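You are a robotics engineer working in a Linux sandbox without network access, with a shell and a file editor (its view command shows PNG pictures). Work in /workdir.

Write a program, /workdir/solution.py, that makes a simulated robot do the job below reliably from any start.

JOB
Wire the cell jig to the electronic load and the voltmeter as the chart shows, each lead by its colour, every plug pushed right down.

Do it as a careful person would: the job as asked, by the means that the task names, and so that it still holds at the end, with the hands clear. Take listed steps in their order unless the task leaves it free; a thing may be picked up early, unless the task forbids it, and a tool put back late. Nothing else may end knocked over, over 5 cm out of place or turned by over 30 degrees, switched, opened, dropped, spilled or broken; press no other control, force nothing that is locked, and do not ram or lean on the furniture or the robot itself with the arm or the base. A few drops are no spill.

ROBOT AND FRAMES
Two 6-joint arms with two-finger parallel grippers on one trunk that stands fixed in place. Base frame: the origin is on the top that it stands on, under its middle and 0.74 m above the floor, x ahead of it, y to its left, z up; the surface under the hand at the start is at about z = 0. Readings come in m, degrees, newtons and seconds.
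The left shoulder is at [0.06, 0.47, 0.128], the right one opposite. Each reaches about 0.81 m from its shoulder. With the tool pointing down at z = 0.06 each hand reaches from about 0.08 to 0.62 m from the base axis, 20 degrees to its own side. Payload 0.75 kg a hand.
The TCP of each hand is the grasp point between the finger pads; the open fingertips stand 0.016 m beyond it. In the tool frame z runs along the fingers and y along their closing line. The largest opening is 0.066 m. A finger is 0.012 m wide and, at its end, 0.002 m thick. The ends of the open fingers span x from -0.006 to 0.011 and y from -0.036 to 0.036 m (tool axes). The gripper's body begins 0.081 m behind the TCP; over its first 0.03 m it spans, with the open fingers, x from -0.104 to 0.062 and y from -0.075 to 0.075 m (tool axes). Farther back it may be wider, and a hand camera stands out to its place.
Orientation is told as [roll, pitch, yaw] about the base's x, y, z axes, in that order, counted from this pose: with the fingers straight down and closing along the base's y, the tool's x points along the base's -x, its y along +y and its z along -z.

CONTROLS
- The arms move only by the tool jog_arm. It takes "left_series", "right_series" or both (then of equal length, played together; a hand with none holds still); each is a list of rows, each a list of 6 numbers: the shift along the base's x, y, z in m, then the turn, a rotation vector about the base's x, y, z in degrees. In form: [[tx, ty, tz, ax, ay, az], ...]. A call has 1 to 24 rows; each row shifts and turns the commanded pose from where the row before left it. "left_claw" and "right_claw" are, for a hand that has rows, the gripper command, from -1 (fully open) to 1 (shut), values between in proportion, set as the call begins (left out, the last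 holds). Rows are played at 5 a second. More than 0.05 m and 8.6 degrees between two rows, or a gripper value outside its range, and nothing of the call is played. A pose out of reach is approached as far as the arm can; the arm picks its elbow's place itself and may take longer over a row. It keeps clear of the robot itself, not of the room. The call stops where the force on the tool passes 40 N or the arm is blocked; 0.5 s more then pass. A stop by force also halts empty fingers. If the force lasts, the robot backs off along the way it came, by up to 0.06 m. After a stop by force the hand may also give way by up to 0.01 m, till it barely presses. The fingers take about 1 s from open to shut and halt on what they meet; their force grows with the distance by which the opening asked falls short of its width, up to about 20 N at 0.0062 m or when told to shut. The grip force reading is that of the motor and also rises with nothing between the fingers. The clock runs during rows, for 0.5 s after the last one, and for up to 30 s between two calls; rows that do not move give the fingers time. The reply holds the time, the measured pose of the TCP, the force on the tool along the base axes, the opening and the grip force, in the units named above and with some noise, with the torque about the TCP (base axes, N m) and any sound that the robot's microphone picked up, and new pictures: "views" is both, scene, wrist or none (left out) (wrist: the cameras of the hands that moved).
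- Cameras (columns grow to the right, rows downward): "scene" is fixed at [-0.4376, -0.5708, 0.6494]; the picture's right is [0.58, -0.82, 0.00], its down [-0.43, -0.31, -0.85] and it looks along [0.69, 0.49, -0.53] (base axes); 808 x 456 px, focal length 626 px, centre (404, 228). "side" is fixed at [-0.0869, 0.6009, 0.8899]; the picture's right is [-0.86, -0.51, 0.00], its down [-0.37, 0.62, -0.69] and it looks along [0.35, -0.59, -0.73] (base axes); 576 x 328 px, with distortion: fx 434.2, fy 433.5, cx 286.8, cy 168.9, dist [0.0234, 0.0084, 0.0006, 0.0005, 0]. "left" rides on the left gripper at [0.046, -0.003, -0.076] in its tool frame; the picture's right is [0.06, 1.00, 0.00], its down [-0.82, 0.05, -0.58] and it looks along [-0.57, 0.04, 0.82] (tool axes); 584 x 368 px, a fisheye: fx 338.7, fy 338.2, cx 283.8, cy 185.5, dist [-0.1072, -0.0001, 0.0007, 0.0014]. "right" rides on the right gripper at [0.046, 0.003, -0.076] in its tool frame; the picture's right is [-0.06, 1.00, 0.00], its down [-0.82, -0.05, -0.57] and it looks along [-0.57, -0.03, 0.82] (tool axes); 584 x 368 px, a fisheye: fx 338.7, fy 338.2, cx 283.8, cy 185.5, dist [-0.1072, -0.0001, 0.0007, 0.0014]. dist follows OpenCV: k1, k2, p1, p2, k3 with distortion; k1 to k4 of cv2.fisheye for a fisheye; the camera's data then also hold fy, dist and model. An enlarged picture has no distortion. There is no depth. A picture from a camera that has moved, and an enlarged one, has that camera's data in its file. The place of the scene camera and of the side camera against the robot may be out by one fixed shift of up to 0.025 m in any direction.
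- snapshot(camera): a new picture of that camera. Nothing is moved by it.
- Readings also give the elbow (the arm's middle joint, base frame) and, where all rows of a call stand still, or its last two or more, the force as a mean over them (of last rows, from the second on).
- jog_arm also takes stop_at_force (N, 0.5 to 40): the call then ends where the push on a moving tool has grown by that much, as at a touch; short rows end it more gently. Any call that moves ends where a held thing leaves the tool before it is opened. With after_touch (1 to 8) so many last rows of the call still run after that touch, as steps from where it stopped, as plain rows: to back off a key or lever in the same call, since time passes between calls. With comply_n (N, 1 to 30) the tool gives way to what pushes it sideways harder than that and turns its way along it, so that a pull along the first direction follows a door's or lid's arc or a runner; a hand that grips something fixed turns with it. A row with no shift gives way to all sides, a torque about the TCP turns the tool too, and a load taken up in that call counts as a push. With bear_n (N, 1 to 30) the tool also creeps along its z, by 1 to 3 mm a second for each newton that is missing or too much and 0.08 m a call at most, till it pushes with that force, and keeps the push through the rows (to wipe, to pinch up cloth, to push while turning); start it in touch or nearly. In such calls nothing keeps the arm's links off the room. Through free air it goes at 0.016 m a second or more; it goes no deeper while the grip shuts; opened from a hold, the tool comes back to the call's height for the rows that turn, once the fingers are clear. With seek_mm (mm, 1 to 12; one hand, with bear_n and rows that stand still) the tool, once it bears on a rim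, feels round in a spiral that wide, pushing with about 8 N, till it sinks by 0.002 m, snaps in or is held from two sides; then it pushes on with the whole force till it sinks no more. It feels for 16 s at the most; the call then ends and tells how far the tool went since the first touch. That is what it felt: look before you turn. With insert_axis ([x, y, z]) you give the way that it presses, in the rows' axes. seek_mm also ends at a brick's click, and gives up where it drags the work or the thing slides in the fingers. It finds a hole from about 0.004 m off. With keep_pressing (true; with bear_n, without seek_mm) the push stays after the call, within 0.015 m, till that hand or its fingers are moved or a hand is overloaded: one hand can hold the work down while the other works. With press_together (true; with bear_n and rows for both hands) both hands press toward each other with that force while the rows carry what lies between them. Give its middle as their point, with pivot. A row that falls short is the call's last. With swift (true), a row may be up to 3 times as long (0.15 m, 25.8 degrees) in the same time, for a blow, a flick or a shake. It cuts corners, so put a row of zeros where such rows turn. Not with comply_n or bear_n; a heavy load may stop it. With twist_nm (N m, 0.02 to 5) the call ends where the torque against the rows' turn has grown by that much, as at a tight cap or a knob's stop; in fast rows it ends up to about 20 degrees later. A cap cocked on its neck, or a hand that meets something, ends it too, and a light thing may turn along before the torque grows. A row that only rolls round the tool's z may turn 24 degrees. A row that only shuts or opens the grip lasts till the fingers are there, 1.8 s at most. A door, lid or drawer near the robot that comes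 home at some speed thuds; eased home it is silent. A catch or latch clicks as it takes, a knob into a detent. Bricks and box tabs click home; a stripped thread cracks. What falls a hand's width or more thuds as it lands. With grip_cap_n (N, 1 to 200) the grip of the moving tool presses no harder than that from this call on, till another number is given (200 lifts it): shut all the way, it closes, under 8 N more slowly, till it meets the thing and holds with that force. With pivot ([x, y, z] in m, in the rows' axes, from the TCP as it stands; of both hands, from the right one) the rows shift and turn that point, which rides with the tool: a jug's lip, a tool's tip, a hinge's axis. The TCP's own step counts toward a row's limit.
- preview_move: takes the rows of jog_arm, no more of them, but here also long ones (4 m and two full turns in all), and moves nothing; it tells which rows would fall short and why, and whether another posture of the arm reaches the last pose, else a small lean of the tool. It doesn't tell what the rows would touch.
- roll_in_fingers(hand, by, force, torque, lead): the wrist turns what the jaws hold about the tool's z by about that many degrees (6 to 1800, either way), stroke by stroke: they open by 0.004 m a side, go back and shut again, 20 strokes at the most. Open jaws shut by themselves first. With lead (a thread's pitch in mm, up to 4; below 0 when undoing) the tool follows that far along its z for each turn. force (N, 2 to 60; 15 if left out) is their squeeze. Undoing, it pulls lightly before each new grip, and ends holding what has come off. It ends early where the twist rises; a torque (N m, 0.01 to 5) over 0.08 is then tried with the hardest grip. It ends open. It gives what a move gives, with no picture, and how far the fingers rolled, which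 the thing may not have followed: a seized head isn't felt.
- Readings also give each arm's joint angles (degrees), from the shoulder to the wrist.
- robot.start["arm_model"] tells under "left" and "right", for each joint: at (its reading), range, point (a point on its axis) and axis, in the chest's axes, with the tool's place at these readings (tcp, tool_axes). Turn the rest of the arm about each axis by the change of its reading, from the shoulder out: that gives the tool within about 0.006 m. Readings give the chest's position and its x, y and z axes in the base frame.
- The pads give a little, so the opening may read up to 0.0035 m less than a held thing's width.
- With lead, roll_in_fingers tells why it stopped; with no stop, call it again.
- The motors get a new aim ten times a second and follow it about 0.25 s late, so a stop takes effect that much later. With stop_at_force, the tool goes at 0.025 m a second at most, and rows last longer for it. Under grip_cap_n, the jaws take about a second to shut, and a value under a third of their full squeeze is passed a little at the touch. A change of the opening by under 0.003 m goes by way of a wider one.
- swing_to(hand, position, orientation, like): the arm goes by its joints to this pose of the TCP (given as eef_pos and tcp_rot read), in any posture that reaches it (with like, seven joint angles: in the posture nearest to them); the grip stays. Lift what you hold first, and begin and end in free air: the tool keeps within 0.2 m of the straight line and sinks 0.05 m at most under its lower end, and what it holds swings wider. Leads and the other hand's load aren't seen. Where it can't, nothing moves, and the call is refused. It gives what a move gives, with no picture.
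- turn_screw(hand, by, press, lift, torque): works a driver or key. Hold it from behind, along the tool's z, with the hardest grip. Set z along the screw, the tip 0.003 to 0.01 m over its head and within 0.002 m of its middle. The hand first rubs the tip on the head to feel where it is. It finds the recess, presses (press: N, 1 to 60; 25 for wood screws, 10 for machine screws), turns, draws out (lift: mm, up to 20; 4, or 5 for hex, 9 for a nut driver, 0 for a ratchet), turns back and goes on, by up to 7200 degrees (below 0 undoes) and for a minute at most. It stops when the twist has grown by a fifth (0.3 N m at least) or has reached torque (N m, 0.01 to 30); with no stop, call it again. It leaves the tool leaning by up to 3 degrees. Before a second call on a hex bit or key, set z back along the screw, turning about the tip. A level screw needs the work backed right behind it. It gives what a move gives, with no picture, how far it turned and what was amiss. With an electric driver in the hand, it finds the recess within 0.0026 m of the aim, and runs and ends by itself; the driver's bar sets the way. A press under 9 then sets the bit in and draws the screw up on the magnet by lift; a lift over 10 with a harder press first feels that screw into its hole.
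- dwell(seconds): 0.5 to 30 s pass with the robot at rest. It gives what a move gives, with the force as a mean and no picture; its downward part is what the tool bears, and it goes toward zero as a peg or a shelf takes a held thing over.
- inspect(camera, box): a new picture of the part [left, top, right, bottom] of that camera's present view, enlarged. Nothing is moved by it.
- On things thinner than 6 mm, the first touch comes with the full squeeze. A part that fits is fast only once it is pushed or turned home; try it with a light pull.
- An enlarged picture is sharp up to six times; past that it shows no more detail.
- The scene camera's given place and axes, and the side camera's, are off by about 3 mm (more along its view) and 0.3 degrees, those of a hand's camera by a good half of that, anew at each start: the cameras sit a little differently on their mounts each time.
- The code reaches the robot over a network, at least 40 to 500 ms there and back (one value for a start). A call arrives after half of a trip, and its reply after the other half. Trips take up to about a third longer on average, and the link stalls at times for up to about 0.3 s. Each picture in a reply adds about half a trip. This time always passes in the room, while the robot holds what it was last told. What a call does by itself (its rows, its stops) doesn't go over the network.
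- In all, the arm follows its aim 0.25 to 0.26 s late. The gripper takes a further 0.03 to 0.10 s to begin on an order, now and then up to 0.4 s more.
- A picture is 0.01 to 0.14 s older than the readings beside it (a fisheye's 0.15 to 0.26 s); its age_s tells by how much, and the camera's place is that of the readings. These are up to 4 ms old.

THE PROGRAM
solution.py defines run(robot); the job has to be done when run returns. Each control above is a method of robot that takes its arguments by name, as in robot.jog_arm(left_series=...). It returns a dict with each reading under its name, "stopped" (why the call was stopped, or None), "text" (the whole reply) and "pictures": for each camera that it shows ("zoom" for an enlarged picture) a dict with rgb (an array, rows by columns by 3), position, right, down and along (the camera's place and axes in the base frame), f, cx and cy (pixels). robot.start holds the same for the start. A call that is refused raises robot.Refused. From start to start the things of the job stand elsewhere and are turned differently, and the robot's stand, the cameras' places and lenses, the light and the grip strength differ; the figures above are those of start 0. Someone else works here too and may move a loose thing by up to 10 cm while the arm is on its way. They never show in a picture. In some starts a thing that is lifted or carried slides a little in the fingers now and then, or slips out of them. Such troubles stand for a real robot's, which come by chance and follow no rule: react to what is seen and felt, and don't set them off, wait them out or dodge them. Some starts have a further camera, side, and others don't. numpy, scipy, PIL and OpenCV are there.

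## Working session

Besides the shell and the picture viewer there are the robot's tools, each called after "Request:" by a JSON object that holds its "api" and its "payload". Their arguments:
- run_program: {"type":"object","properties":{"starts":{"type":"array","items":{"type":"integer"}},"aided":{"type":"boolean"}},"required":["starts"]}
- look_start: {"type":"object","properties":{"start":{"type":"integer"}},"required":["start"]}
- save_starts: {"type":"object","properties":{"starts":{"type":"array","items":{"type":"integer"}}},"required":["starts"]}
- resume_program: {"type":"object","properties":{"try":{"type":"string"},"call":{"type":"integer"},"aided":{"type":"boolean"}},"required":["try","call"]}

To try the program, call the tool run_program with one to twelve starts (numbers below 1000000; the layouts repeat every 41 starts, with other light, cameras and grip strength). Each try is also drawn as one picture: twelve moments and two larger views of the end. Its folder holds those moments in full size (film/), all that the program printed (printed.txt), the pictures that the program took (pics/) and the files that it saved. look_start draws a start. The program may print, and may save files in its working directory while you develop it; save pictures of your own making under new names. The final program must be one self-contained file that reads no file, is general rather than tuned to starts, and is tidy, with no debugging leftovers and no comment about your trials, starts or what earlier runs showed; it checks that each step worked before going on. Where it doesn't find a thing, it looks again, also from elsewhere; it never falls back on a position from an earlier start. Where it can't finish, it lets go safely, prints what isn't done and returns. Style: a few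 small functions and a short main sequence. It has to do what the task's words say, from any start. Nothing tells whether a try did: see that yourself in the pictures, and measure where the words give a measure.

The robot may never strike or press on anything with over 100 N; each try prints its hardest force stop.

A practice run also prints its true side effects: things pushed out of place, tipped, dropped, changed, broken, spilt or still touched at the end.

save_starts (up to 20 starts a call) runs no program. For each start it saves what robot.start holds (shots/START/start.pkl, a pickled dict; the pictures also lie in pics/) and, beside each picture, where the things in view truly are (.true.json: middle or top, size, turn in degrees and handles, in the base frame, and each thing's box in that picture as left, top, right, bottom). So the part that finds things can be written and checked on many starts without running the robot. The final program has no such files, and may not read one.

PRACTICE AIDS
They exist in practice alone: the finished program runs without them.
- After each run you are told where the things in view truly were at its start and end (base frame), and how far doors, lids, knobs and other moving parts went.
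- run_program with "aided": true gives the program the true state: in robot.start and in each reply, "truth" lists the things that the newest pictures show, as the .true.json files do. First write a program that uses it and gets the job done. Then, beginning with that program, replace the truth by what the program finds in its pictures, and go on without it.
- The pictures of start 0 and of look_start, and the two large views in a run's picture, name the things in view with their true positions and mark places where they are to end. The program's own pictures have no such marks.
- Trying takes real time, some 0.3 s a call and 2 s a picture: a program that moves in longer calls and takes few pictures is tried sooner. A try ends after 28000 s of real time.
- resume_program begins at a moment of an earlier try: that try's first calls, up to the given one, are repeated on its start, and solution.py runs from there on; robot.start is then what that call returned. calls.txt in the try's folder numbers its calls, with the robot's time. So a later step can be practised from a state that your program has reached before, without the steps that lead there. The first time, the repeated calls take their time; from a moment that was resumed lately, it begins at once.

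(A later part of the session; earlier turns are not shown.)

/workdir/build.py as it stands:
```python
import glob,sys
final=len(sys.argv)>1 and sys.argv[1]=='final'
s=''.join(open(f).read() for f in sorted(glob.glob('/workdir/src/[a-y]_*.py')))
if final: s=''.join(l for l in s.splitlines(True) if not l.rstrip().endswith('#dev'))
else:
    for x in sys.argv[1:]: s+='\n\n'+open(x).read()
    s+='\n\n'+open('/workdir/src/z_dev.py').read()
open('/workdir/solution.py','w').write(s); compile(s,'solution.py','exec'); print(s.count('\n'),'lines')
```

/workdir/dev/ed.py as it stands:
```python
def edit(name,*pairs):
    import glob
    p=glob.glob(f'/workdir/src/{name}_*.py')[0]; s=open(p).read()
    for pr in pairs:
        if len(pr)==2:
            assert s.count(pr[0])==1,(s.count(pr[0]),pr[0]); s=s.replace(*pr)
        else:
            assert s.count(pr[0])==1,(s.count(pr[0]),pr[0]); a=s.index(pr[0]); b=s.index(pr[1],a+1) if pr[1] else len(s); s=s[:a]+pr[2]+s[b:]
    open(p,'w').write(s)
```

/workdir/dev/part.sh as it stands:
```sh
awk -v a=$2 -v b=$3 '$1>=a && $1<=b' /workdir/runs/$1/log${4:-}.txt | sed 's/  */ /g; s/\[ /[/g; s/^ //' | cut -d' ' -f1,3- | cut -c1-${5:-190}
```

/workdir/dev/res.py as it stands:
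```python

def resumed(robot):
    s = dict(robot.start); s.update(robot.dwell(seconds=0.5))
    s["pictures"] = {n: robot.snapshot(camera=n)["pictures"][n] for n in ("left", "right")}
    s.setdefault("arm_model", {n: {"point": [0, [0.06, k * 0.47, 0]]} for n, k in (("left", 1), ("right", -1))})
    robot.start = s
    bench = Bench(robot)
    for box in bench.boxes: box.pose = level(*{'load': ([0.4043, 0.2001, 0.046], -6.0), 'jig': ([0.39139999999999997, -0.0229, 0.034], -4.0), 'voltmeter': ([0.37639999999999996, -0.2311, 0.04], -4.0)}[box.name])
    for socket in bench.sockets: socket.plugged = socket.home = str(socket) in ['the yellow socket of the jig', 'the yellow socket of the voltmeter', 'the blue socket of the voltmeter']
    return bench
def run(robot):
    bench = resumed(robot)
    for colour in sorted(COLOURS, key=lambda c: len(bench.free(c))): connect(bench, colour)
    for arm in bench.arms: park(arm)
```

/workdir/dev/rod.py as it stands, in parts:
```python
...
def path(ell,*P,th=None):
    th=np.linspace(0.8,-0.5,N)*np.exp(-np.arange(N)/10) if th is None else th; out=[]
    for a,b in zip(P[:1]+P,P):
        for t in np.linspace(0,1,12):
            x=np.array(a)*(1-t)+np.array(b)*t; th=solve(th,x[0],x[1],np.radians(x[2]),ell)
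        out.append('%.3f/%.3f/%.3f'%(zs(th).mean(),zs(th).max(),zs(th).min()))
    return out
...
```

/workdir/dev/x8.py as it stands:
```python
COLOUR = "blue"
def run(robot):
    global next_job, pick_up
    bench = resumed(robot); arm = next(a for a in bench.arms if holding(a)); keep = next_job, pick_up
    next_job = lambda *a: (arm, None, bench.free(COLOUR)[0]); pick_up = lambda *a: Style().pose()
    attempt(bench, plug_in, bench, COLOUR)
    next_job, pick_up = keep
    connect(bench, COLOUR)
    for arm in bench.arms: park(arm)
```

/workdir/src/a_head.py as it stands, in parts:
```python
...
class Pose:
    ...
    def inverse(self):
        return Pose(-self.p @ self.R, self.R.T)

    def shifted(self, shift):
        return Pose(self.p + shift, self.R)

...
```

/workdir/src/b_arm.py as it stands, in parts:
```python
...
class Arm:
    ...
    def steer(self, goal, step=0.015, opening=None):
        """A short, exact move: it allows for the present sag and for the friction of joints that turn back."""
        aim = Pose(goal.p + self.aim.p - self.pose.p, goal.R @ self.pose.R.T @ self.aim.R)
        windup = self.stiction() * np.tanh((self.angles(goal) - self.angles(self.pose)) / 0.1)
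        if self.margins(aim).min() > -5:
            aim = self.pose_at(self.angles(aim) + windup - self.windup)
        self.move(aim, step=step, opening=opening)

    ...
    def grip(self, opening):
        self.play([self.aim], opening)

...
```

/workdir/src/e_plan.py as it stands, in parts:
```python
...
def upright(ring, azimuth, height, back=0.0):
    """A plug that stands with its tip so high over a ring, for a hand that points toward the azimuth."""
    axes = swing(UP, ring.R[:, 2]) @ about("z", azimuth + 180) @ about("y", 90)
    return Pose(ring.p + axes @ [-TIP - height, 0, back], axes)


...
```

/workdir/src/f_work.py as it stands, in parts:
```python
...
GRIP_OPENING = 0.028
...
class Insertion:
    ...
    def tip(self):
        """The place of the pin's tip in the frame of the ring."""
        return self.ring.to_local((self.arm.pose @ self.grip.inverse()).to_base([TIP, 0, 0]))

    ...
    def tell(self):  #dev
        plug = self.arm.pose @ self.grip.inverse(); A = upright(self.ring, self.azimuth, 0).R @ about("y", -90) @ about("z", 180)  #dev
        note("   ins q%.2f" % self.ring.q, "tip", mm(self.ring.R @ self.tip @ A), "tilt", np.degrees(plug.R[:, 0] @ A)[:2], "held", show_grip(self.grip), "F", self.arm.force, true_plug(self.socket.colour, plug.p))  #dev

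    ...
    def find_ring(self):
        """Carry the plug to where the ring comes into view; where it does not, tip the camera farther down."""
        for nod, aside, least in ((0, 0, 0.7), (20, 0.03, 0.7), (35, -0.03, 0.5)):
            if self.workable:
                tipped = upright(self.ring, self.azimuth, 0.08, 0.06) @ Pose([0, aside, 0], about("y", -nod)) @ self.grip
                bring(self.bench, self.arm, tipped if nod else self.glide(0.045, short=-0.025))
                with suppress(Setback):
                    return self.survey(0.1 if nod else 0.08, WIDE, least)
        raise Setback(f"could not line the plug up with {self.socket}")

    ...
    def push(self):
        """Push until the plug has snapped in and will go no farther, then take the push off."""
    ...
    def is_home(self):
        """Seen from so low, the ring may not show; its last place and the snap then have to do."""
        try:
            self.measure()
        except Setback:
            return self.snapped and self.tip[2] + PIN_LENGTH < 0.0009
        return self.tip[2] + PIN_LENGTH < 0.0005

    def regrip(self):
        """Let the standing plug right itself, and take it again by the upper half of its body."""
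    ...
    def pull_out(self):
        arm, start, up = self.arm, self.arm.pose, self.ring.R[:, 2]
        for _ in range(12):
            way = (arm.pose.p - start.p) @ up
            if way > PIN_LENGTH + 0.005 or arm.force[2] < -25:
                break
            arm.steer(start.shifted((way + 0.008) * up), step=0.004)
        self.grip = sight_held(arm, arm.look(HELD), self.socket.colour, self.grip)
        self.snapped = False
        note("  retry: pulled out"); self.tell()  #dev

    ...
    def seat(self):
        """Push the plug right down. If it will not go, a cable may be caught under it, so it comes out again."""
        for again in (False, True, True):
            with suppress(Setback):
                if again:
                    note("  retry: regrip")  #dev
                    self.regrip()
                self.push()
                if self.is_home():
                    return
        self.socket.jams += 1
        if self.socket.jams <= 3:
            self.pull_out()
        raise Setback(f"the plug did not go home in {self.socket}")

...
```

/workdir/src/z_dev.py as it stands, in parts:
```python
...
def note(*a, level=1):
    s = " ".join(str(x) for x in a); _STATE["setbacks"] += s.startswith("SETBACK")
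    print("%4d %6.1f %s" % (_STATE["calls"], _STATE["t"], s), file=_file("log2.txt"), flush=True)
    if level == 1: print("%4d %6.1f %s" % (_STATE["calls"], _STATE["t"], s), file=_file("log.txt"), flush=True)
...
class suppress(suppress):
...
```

Request:
{"api": "resume_program", "payload": {"try": "029_start2051", "call": 179, "aided": true}}

```text
start 2051: the program ran to its end; ended at 370 s after 95 calls; force stops 1, the hardest at 40 N; side effects: none; picture: runs/032_start2051/film.png
truly, at the start (base frame, m): red test lead middle [0.257, -0.024, 0.003]; red banana plug middle [0.254, 0.2, 0.007], turned -97.0 degrees; red banana plug middle [0.26, -0.247, 0.007], turned -98.0 degrees; black test lead middle [0.306, -0.119, 0.003]; black banana plug middle [0.322, 0.099, 0.011], turned -133.0 degrees; black banana plug middle [0.314, -0.34, 0.007], turned 161.0 degrees; yellow test lead middle [0.181, -0.034, 0.003]; yellow banana plug middle [0.203, 0.188, 0.007], turned -103.0 degrees; yellow banana plug middle [0.159, -0.257, 0.007], turned -104.0 degrees; blue test lead middle [0.318, -0.042, 0.004]; blue banana plug middle [0.317, 0.181, 0.007], turned -89.0 degrees; blue banana plug middle [0.327, -0.264, 0.007], turned 115.0 degrees; electronic load middle [0.44, 0.2, 0.023], turned -95.0 degrees; cell test jig middle [0.442, -0.025, 0.029], turned -90.0 degrees; bench voltmeter middle [0.428, -0.233, 0.02], turned -88.0 degrees; wiring chart middle [0.631, -0.007, 0.133], turned -90.0 degrees
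truly, at the end (base frame, m): red test lead middle [0.257, -0.024, 0.003]; red banana plug middle [0.254, 0.2, 0.007], turned -97.0 degrees; red banana plug middle [0.26, -0.247, 0.007], turned -96.0 degrees; black test lead middle [0.348, -0.12, 0.004]; black banana plug middle [0.353, 0.101, 0.007], turned -15.0 degrees; black banana plug middle [0.313, -0.339, 0.007], turned -176.0 degrees; yellow test lead middle [0.419, -0.142, 0.143]; yellow banana plug middle [0.399, -0.001, 0.046], turned 180.0 degrees; yellow banana plug middle [0.387, -0.26, 0.052], turned 0.0 degrees; blue test lead middle [0.385, -0.097, 0.053]; blue banana plug middle [0.398, -0.045, 0.056], turned -170.0 degrees; blue banana plug middle [0.385, -0.21, 0.052], turned 1.0 degrees; green terminal plug middle [0.325, 0.433, 0.019], turned -90.0 degrees; silver knob middle [0.26, 0.473, 0.014], turned 90.0 degrees; cell sensing card middle [0.383, 0.433, 0.026], turned -90.0 degrees; yellow blade fuse middle [0.325, 0.513, 0.018], turned -90.0 degrees
```

```bash
cd /workdir && sh dev/part.sh 032_start2051 0 999 "" 170 | grep -E -A1 "pushed|retry|SETB|insert|DONE|lay" | head -70; n=$(grep -m1 "pulled out" runs/032_start2051/log.txt | awk '{print $1}'); sh dev/part.sh 032_start2051 $((n-14)) $((n+4)) 2 150 | grep mv
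```

```text
4 insert the blue socket of the jig cost 0.4 az 5 easiest 0.3
6 ins q0.83 tip [-78.3 11.5 57.1] tilt [-0.3 1.8] held q0.48 tip[0.1 0.7 -5.7] ypr[1 3.3 0.0] F [-1.8 9.3 1.6] TRUE [0.323, -0.045, 0.117] tilt 3
--
38 pushed [-7.2 16.6 21. ] True
40 ins q0.49 tip [-1.5 -0.1 -14.8] tilt [-2.7 -0.2] held q0.32 tip[0.3 0.7 -6.0] ypr[1 2.5 -0.0] F [-2. 15.6 -0.1] TRUE [0.4, -0.047, 0.048] tilt 1
40 retry: regrip
56 pushed [-10.5 21.1 22. ] True
58 ins q0.50 tip [-2.2 -0.1 -13.7] tilt [-4.7 -0.8] held q0.31 tip[-1.4 0.7 -0.7] ypr[0 2.4 0.2] F [-2.4 14. 2.6] TRUE [0.401, -0.047, 0.049] tilt 1
58 retry: regrip
79 pushed [4.5 -17.6 19.6] True
81 ins q0.52 tip [-2.5 -0.0 -13.9] tilt [-7.6 -0.7] held q0.20 tip[2.1 0.7 -1.4] ypr[-0 2.7 0.2] F [-2.6 15.4 -0.9] TRUE [0.4, -0.047, 0.048] tilt 1
--
94 SETBACK the left arm did not get where it was sent
95 END wall 346 cpu 5
```

```bash
cd /workdir && sh dev/part.sh 032_start2051 22 95 2 150 | grep -E "mv|ins"
```

```text
22 ins q0.78 tip [1.5 -0.1 -0.1] tilt [0.2 0.1] held q0.31 tip[0.1 0.7 -6.0] ypr[1 2.5 0.0] F [-1.3 1. 2.5] TRUE [0.402, -0.047, 0.062] tilt 2
23 mv l 5 [388.8 -53.2 74.0] trail [4.4 -3.4 17.3] F [3.8 -14.2 7.4] w 13.0 q [-73 52 55 61 71 -99]
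24 ins q0.79 tip [1.4 -0.4 -0.3] tilt [0.4 -0.4] held q0.32 tip[0.2 0.7 -6.0] ypr[1 2.5 0.0] F [3.8 -14.2 7.4] TRUE [0.401, -0.047, 0.062] tilt 3
25 mv l 3 [388.7 -53.2 74.1] trail [4.6 -1.7 14.7] F [-1.3 7.1 5.3] w 13.0 q [-73 52 55 61 71 -99]
26 ins q0.78 tip [1.2 -0.4 -0.3] tilt [0.3 -0.4] held q0.32 tip[0.2 0.7 -6.0] ypr[0 2.5 -0.0] F [-1.3 7.1 5.3] TRUE [0.401, -0.047, 0.062] tilt 2
27 mv l 2 [387.1 -53.2 70.9] trail [3.7 -1.9 13.0] F [-2.4 13.7 1.3] w 13.0 q [-73 52 54 60 72 -99]
28 ins q0.74 tip [-1.2 0.0 -3.7] tilt [-0.8 -0.4] held q0.32 tip[0.2 0.7 -6.0] ypr[0 2.5 -0.0] F [-2.4 13.7 1.3] TRUE [0.399, -0.047, 0.059] tilt 1
29 mv l 4 [387.3 -52.9 69.4] trail [3.8 -3.7 18.2] F [2.4 -8.6 4.9] w 12.9 q [-73 52 55 60 71 -99]
30 mv l 3 [387.1 -52.8 68.5] trail [3.4 -4.0 20.8] F [0.3 1.2 5.9] w 12.9 q [-73 52 55 60 71 -99]
31 mv l 3 [387.1 -53.1 64.6] trail [3.2 -4.4 20.4] F [1.4 -5.5 7.4] w 12.9 q [-73 52 55 60 71 -100]
32 mv l 3 [387.2 -52.9 63.3] trail [2.8 -3.6 21.6] F [-3.7 13. 7.2] w 12.9 q [-73 53 55 60 71 -100]
33 mv l 4 [387.2 -52.9 62.8] trail [3.0 -4.7 26.2] F [0.3 -4.2 10. ] w 12.9 q [-73 53 55 60 71 -100]
34 mv l 3 [387.3 -53.3 61.6] trail [3.1 -5.5 29.2] F [-1.9 -1.1 13.1] w 12.9 q [-73 53 55 61 71 -100]
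35 mv l 3 [387.2 -53.0 60.3] trail [2.8 -5.9 31.5] F [-2.3 0.9 14.4] w 12.9 q [-73 53 55 61 71 -100]
36 mv l 3 [387.4 -53.6 59.0] trail [2.4 -5.9 32.7] F [-7.3 17.7 16.4] w 13.0 q [-73 53 55 61 71 -100] !! None snap []
37 mv l 3 [387.5 -53.5 59.1] trail [2.3 -6.6 29.2] F [-1.2 -7.5 15. ] w 13.0 q [-73 53 55 60 70 -100]
38 mv l 7 [387.4 -53.3 58.9] trail [3.0 -8.7 41.6] F [-7.2 16.6 21. ] w 13.0 q [-73 53 56 61 70 -101]
39 mv l 5 [388.9 -53.3 59.9] trail [2.7 -3.9 11.5] F [-2. 15.6 -0.1] w 13.0 q [-73 54 53 58 72 -98]
40 ins q0.49 tip [-1.5 -0.1 -14.8] tilt [-2.7 -0.2] held q0.32 tip[0.3 0.7 -6.0] ypr[1 2.5 -0.0] F [-2. 15.6 -0.1] TRUE [0.4, -0.047, 0.048] tilt 1
41 mv l 1 [388.7 -53.4 59.9] trail [2.5 -4.0 11.5] F [-0.6 2.9 -0.6] w 28.1 q [-73 54 53 58 72 -98]
42 mv l 3 [384.3 -48.6 50.1] trail [3.7 -1.1 -0.5] F [5.8 -18.2 -2.5] w 28.1 q [-73 54 55 58 72 -99]
43 mv l 6 [383.4 -51.6 57.1] trail [1.6 1.6 -10.1] F [5. -15.6 -5.1] w 28.1 q [-73 53 53 58 72 -98]
44 mv l 3 [383.5 -53.3 62.3] trail [-0.1 -1.5 -8.8] F [5.3 -17. -4.4] w 28.1 q [-73 53 54 58 72 -98]
45 mv l 1 [383.5 -53.4 62.7] trail [-0.1 -1.6 -8.4] F [3.3 -12.6 0.2] w 12.9 q [-73 53 54 58 72 -98]
46 mv l 10 [383.4 -53.4 62.6] trail [0.8 -3.3 13.9] F [-5.3 10.8 5.9] w 12.9 q [-73 53 54 58 71 -98]
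47 mv l 2 [383.4 -53.5 62.5] trail [0.1 -1.6 15.0] F [-7.6 20.7 7.5] w 12.9 q [-73 53 54 58 72 -98]
48 mv l 4 [383.3 -53.7 62.5] trail [0.1 -2.6 20.1] F [-7.3 14.6 9.7] w 12.9 q [-74 53 54 58 72 -98]
49 mv l 4 [383.3 -53.8 62.4] trail [0.2 -4.1 25.1] F [-5.6 7. 12.8] w 12.9 q [-74 53 54 58 72 -99]
50 mv l 2 [383.4 -53.8 62.3] trail [-0.0 -4.2 27.5] F [-4.7 3.2 13.7] w 13.0 q [-74 53 54 58 72 -99]
51 mv l 3 [383.7 -54.1 61.4] trail [0.1 -4.6 29.2] F [-5.8 4.6 16. ] w 13.1 q [-73 53 54 58 71 -99]
52 mv l 2 [383.8 -54.1 61.4] trail [0.2 -3.2 30.5] F [-7.6 12.1 15.1] w 13.1 q [-73 53 54 58 71 -99]
53 mv l 4 [383.9 -54.3 61.3] trail [0.9 -5.1 35.9] F [-8.6 14.1 18.1] w 13.2 q [-73 53 54 58 72 -99]
54 mv l 4 [383.9 -54.3 61.2] trail [1.5 -7.2 40.9] F [-4. -3.7 21.5] w 13.2 q [-73 53 54 58 71 -99]
55 mv l 3 [383.8 -54.3 61.2] trail [1.9 -7.8 44.7] F [-9. 16.5 22.4] w 13.2 q [-73 53 54 58 71 -99]
56 mv l 2 [383.8 -54.4 61.2] trail [1.5 -7.1 44.1] F [-10.5 21.1 22. ] w 13.2 q [-73 53 54 58 71 -99]
57 mv l 6 [384.8 -54.0 63.3] trail [2.2 -3.5 12.6] F [-2.4 14. 2.6] w 13.0 q [-73 54 51 55 73 -96]
58 ins q0.50 tip [-2.2 -0.1 -13.7] tilt [-4.7 -0.8] held q0.31 tip[-1.4 0.7 -0.7] ypr[0 2.4 0.2] F [-2.4 14. 2.6] TRUE [0.401, -0.047, 0.049] tilt 1
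59 mv l 1 [384.8 -54.0 63.3] trail [2.2 -3.5 12.6] F [-1.1 4.2 0.9] w 28.1 q [-73 54 51 55 73 -96]
60 mv l 3 [384.1 -48.1 53.7] trail [-0.2 -1.8 3.4] F [-1.4 3.4 -2. ] w 28.1 q [-73 54 52 55 73 -96]
61 mv l 6 [386.3 -53.6 65.0] trail [-0.1 -1.2 -0.1] F [-3.2 9.9 -3.1] w 28.1 q [-73 54 50 55 73 -96]
62 mv l 2 [385.9 -50.8 60.8] trail [0.3 -1.5 -2.1] F [5.4 -18.5 -3. ] w 28.1 q [-73 54 51 55 73 -96]
63 mv l 1 [385.3 -52.8 60.7] trail [-0.3 -3.5 -2.2] F [8. -23. -0.1] w 13.0 q [-73 54 52 55 73 -97]
64 mv l 11 [385.0 -52.9 60.5] trail [-0.2 -6.1 20.0] F [-3.3 6.8 7.9] w 13.0 q [-73 53 52 56 72 -98]
65 mv l 2 [385.3 -53.2 60.5] trail [-1.3 -4.9 21.3] F [-6.1 14.4 9.8] w 13.0 q [-73 54 51 56 73 -97]
66 mv l 4 [385.0 -53.0 59.2] trail [-0.8 -6.7 26.0] F [-2.9 2.6 11.1] w 13.0 q [-73 54 52 56 72 -98]
67 mv l 2 [385.1 -53.4 59.1] trail [-1.6 -5.4 27.2] F [-2.8 -0.8 14.6] w 13.0 q [-73 54 52 56 72 -98]
68 mv l 3 [385.2 -53.4 59.1] trail [-1.7 -6.0 31.3] F [-6. 7.5 15.3] w 13.0 q [-73 54 52 56 73 -98]
69 mv l 4 [385.6 -53.7 58.9] trail [-1.1 -7.8 36.5] F [-9.8 19.4 17.5] w 13.0 q [-73 54 51 55 73 -97]
70 mv l 2 [385.6 -53.7 58.9] trail [-0.2 -8.7 35.7] F [-3.7 -1.5 17.7] w 13.0 q [-73 54 51 55 73 -97]
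71 mv l 4 [385.3 -53.5 58.6] trail [-0.1 -10.0 42.6] F [-1.6 -8.3 22.4] w 13.0 q [-73 54 52 56 72 -98]
72 mv l 2 [385.3 -53.6 58.6] trail [-1.3 -9.1 43.9] F [-8.8 16.8 21.9] w 13.0 q [-73 54 52 56 72 -98]
73 mv l 2 [385.6 -53.8 58.5] trail [-1.0 -10.0 45.5] F [-10.2 20.2 20.9] w 13.0 q [-73 54 51 56 72 -97]
74 mv l 4 [386.1 -53.7 58.2] trail [0.1 -10.8 39.6] F [-6.1 6.5 19.4] w 13.0 q [-73 54 51 55 73 -97]
75 mv l 7 [385.8 -53.9 58.0] trail [2.0 -12.9 51.9] F [-4. -2. 26.2] w 13.1 q [-73 54 52 56 72 -98]
76 mv l 3 [385.5 -54.0 58.0] trail [1.6 -14.3 54.8] F [-3. -3.4 26.8] w 13.1 q [-73 54 52 56 72 -98]
77 mv l 2 [385.4 -54.0 58.0] trail [0.3 -14.0 55.0] F [-8. 14.3 25.8] w 13.1 q [-73 54 52 56 72 -98]
78 mv l 4 [386.0 -53.9 58.3] trail [0.6 -13.9 48.8] F [-6.6 14.7 21.4] w 13.1 q [-73 54 51 55 73 -98]
79 mv l 3 [385.6 -53.4 58.1] trail [1.8 -14.3 46.4] F [4.5 -17.6 19.6] w 13.1 q [-73 53 52 55 72 -98]
80 mv l 6 [387.0 -53.6 60.2] trail [2.6 -4.1 12.6] F [-2.6 15.4 -0.9] w 12.9 q [-72 56 46 52 76 -93]
81 ins q0.52 tip [-2.5 -0.0 -13.9] tilt [-7.6 -0.7] held q0.20 tip[2.1 0.7 -1.4] ypr[-0 2.7 0.2] F [-2.6 15.4 -0.9] TRUE [0.4, -0.047, 0.048] tilt 1
82 mv l 4 [385.9 -52.7 60.2] trail [1.3 -3.5 4.6] F [-1.6 10.4 -0.3] w 12.9 q [-72 56 46 51 77 -92]
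83 mv l 3 [384.7 -51.3 60.6] trail [-1.3 -2.2 -2.6] F [5.2 -20.9 0.4] w 12.9 q [-72 56 45 51 77 -92]
84 mv l 3 [384.7 -51.3 60.7] trail [-2.8 -1.7 -7.9] F [-0.8 0. -4.6] w 12.9 q [-72 56 45 51 77 -92]
85 mv l 4 [385.1 -52.0 60.8] trail [-4.5 0.1 -16.8] F [1.8 -14.8 -7.6] w 12.9 q [-72 56 46 51 77 -92]
86 mv l 4 [386.7 -53.0 63.8] trail [-4.9 1.3 -23.7] F [-0.9 -1.6 -11.9] w 12.9 q [-72 56 46 51 77 -92]
87 mv l 3 [388.0 -53.3 66.3] trail [-3.2 1.4 -29.0] F [1.7 -6.6 -14.9] w 12.9 q [-72 55 45 51 77 -92]
88 mv l 3 [387.9 -53.1 66.7] trail [-1.3 0.7 -34.5] F [7.4 -21.4 -17. ] w 12.9 q [-72 55 45 51 77 -92]
89 mv l 3 [386.5 -51.6 68.2] trail [-1.6 2.1 -40.6] F [10. -32.6 -17.7] w 12.9 q [-72 55 45 51 78 -92]
90 mv l 3 [385.4 -51.8 67.6] trail [-2.9 1.9 -46.4] F [-2.2 7.1 -1.6] w 12.9 q [-72 55 45 51 78 -92] !! stopped in row 2 (left hand): the force on the
91 mv l 1 [385.4 -51.8 67.7] trail [0.0 0.0 0.1] F [-2. 5.6 -0.1] w 27.9 q [-72 55 45 51 78 -92]
92 mv l 3 [357.2 -55.2 65.8] trail [-1.4 -0.5 -11.1] F [5.3 -21.6 -4. ] w 27.9 q [-77 52 57 61 74 -100]
93 mv l 4 [314.1 -58.6 118.5] trail [1.1 0.6 -13.6] F [0.4 -0.4 -6. ] w 27.9 q [-81 47 56 59 80 -97]
94 mv l 2 [315.0 -61.9 157.8] trail [2.0 -2.7 -12.2] F [0.9 -0.3 -5.8] w 27.9 q [-81 46 50 58 84 -91]
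95 mv l 12 [204.0 323.9 352.5] trail [4.0 -6.1 12.5] F [5.5 -4.5 5.2] w 27.9 q [-38 -19 86 -9 122 -44]
```

```bash
cd /workdir && python - <<'E'
import sys; sys.path.insert(0,'dev')
from ed import edit
edit('f',
('''        plug = self.arm.pose @ self.grip.inverse()
        self.arm.grip(GRIP_OPENING)''','''        plug = upright(self.ring, self.azimuth, self.tip[2])
        note("  retry: regrip")  #dev
        self.arm.grip(GRIP_OPENING)'''),
('''            arm.steer(start.shifted((way + 0.008) * up), step=0.004)
''','''            with suppress(Setback):
                arm.steer(start.shifted((way + 0.008) * up), step=0.004)
'''),
('''        for _ in range(12):
            way''','''        for _ in range(20):
            way'''),
('        for again in (False, True, True):','        self.socket.jams += 1','''        for _ in range(2):
            with suppress(Setback):
                self.push()
                if self.is_home():
                    return
            self.regrip()
'''))
E
python build.py dev/res.py dev/x8.py
```

```text
1341 lines
```

Request:
{"api": "resume_program", "payload": {"try": "029_start2051", "call": 179, "aided": true}}

```text
start 2051: the program ran to its end; ended at 438 s after 135 calls; force stops 0; side effects: none; picture: runs/033_start2051/film.png
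truly, at the start (base frame, m): red test lead middle [0.257, -0.024, 0.003]; red banana plug middle [0.254, 0.2, 0.007], turned -97.0 degrees; red banana plug middle [0.26, -0.247, 0.007], turned -98.0 degrees; black test lead middle [0.306, -0.119, 0.003]; black banana plug middle [0.322, 0.099, 0.011], turned -133.0 degrees; black banana plug middle [0.314, -0.34, 0.007], turned 161.0 degrees; yellow test lead middle [0.181, -0.034, 0.003]; yellow banana plug middle [0.203, 0.188, 0.007], turned -103.0 degrees; yellow banana plug middle [0.159, -0.257, 0.007], turned -104.0 degrees; blue test lead middle [0.318, -0.042, 0.004]; blue banana plug middle [0.317, 0.181, 0.007], turned -89.0 degrees; blue banana plug middle [0.327, -0.264, 0.007], turned 115.0 degrees; electronic load middle [0.44, 0.2, 0.023], turned -95.0 degrees; cell test jig middle [0.442, -0.025, 0.029], turned -90.0 degrees; bench voltmeter middle [0.428, -0.233, 0.02], turned -88.0 degrees; wiring chart middle [0.631, -0.007, 0.133], turned -90.0 degrees
truly, at the end (base frame, m): red test lead middle [0.256, -0.024, 0.003]; red banana plug middle [0.254, 0.2, 0.007], turned -99.0 degrees; red banana plug middle [0.26, -0.247, 0.007], turned -93.0 degrees; black test lead middle [0.351, -0.12, 0.004]; black banana plug middle [0.353, 0.1, 0.007], turned -13.0 degrees; black banana plug middle [0.313, -0.339, 0.007], turned -167.0 degrees; yellow test lead middle [0.42, -0.143, 0.143]; yellow banana plug middle [0.4, -0.002, 0.046], turned -179.0 degrees; yellow banana plug middle [0.387, -0.26, 0.052], turned 0.0 degrees; blue test lead middle [0.382, -0.09, 0.051]; blue banana plug middle [0.399, -0.046, 0.046], turned -166.0 degrees; blue banana plug middle [0.385, -0.21, 0.052], turned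 1.0 degrees; green terminal plug middle [0.325, 0.433, 0.019], turned -90.0 degrees; silver knob middle [0.26, 0.473, 0.014], turned 90.0 degrees; cell sensing card middle [0.383, 0.433, 0.026], turned -90.0 degrees; bench voltmeter middle [0.428, -0.233, 0.02], turned -88.0 degrees
```

```bash
cd /workdir && R=033_start2051; sh dev/part.sh $R 0 999 "" 170 | grep -E -A1 "pushed|retry|SETB|insert|DONE|lay" | head -70; n=$(grep -m1 "pulled out" runs/$R/log.txt | awk '{print $1}'); sh dev/part.sh $R $((n-18)) $((n+4)) 2 150 | grep mv
```

```text
4 insert the blue socket of the jig cost 0.4 az 5 easiest 0.3
6 ins q0.84 tip [-79.1 11.0 56.5] tilt [-0.6 1. ] held q0.49 tip[-0.6 0.7 -6.4] ypr[0 3.6 0.0] F [-1.8 9.3 1.6] TRUE [0.323, -0.045, 0.117] tilt 1
--
36 pushed [-6.8 13.1 22.7] True
38 ins q0.49 tip [-1.3 0.0 -15.4] tilt [-2.5 1.1] held q0.31 tip[-0.3 0.7 -6.1] ypr[1 4.9 0.0] F [-2.7 13. 2.8] TRUE [0.4, -0.048, 0.047] tilt 2
38 retry: regrip
59 pushed [-6.5 12.8 27. ] True
61 ins q0.50 tip [-0.9 -0.0 -16.5] tilt [-3.1 -0. ] held q0.36 tip[-0.7 0.7 -0.8] ypr[-0 4.3 0.3] F [-1.6 14.1 1.5] TRUE [0.401, -0.047, 0.046] tilt 1
61 retry: regrip
70 mv l 4 [383.8 -55.0 85.5] trail [0.7 -0.2 -12.9] F [1.2 -0.9 -6.7] w 12.9 q [-74 51 56 64 72 -100] !! None pop []
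71 retry: pulled out
71 ins q0.50 tip [-0.7 -1.8 12.3] tilt [-0.8 -1. ] held q0.37 tip[0.5 0.8 -2.5] ypr[-0 6.0 0.8] F [1.2 -0.9 -6.7] TRUE [0.4, -0.049, 0.075] tilt 2
--
71 lay down at [280.0 90.0 6.9] ypr[108 0.0 0.0]
76 SETBACK the plug did not go home in the blue socket of the jig
79 box jig [386.7 -13.6 34.0] -4 3
--
99 insert the blue socket of the jig cost 0.2 az 10 easiest 0.3
101 ins q0.97 tip [-55.8 11.2 40.0] tilt [0.2 -4.9] held q0.43 tip[0.1 1.0 -1.0] ypr[0 -7.5 -0.0] F [3.5 12.4 -1.5] TRUE [0.343, -0.047, 0.1] tilt 6
--
128 pushed [-9.8 -12.2 22. ] True
130 ins q0.64 tip [0.3 0.0 -17.0] tilt [-0.9 -0.7] held q0.23 tip[0.3 1.1 -1.4] ypr[-0 -7.7 -0.1] F [1.5 1. 2.3] TRUE [0.399, -0.046, 0.046] tilt 1
130 DONE the blue socket of the jig
130 lead [([0.382, -0.09, 0.051], 0.099)]
53 mv l 2 [382.2 -54.4 60.8] trail [4.2 -8.0 41.3] F [-0.7 -7.7 19.6] w 13.2 q [-74 52 58 64 70 -104]
54 mv l 4 [382.2 -54.3 60.8] trail [4.4 -8.2 46.7] F [-6.2 13.7 22.5] w 13.2 q [-74 52 58 64 70 -104]
55 mv l 3 [382.1 -54.5 60.7] trail [4.4 -9.6 49.6] F [-5.6 7.8 23.9] w 13.2 q [-74 53 57 64 71 -104]
56 mv l 3 [381.8 -54.4 60.5] trail [3.9 -12.3 51.4] F [-1.3 -7. 25.1] w 13.2 q [-75 53 57 65 71 -104]
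57 mv l 2 [381.8 -54.4 60.5] trail [3.6 -12.6 50.7] F [-3.7 0.2 23.3] w 13.1 q [-74 53 57 65 71 -104]
58 mv l 4 [381.9 -54.3 59.8] trail [3.9 -14.0 56.3] F [-3.2 -6.7 25.8] w 13.1 q [-74 53 57 64 70 -104]
59 mv l 3 [381.9 -53.6 57.3] trail [4.1 -14.2 57.5] F [-6.5 12.8 27. ] w 13.0 q [-74 53 58 64 70 -104]
60 mv l 7 [384.2 -54.3 59.4] trail [4.7 -3.5 13.2] F [-1.6 14.1 1.5] w 12.9 q [-74 54 52 59 73 -98]
62 mv l 1 [383.9 -54.5 59.6] trail [4.4 -3.7 13.4] F [-0.9 3.1 0.5] w 27.9 q [-74 54 52 59 73 -98]
63 mv l 2 [383.6 -47.9 49.8] trail [4.6 -0.6 4.5] F [5.4 -19.7 -0.6] w 28.1 q [-74 54 57 63 72 -101]
64 mv l 5 [383.5 -51.8 54.6] trail [3.5 2.2 -5.1] F [-2.1 5.1 -3.3] w 27.9 q [-74 54 56 62 72 -100]
65 mv l 3 [384.5 -52.7 56.9] trail [4.4 0.5 -6.9] F [5.2 -21.4 -5. ] w 27.9 q [-74 53 56 63 71 -101]
66 mv l 1 [383.7 -53.6 57.6] trail [3.6 -0.4 -6.2] F [5.5 -23.5 -0.3] w 12.9 q [-74 53 56 63 71 -101]
67 mv l 4 [383.4 -53.5 59.2] trail [2.5 1.1 -15.4] F [2.1 -1.5 -4.5] w 12.9 q [-74 53 56 62 71 -100]
68 mv l 3 [383.5 -53.5 59.8] trail [3.1 -0.3 -19.9] F [6.6 -19.4 -10.2] w 12.9 q [-74 53 56 62 71 -100]
69 mv l 4 [382.4 -52.9 61.0] trail [1.8 0.3 -26.7] F [6.4 -20.7 -14.5] w 12.9 q [-74 53 56 63 71 -101]
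70 mv l 4 [383.8 -55.0 85.5] trail [0.7 -0.2 -12.9] F [1.2 -0.9 -6.7] w 12.9 q [-74 51 56 64 72 -100] !! None pop []
72 mv l 2 [383.9 -54.9 97.5] trail [0.8 -0.1 -12.5] F [0.6 -1.6 -6.5] w 12.9 q [-74 50 56 64 72 -98]
73 mv l 20 [287.3 78.8 60.6] trail [4.3 -2.3 17.7] F [3. -2.7 4.2] w 12.9 q [-63 50 50 7 114 9]
74 mv l 6 [281.3 82.4 19.0] trail [2.8 -2.1 16.5] F [1.5 -3. 3.3] w 12.9 q [-63 53 53 6 110 9]
75 mv l 1 [281.3 82.2 18.4] trail [2.8 -2.3 15.9] F [4. -7.3 0.8] w 27.9 q [-63 53 54 6 110 9]
```

```bash
cd /workdir && python build.py
```

```text
1314 lines
```

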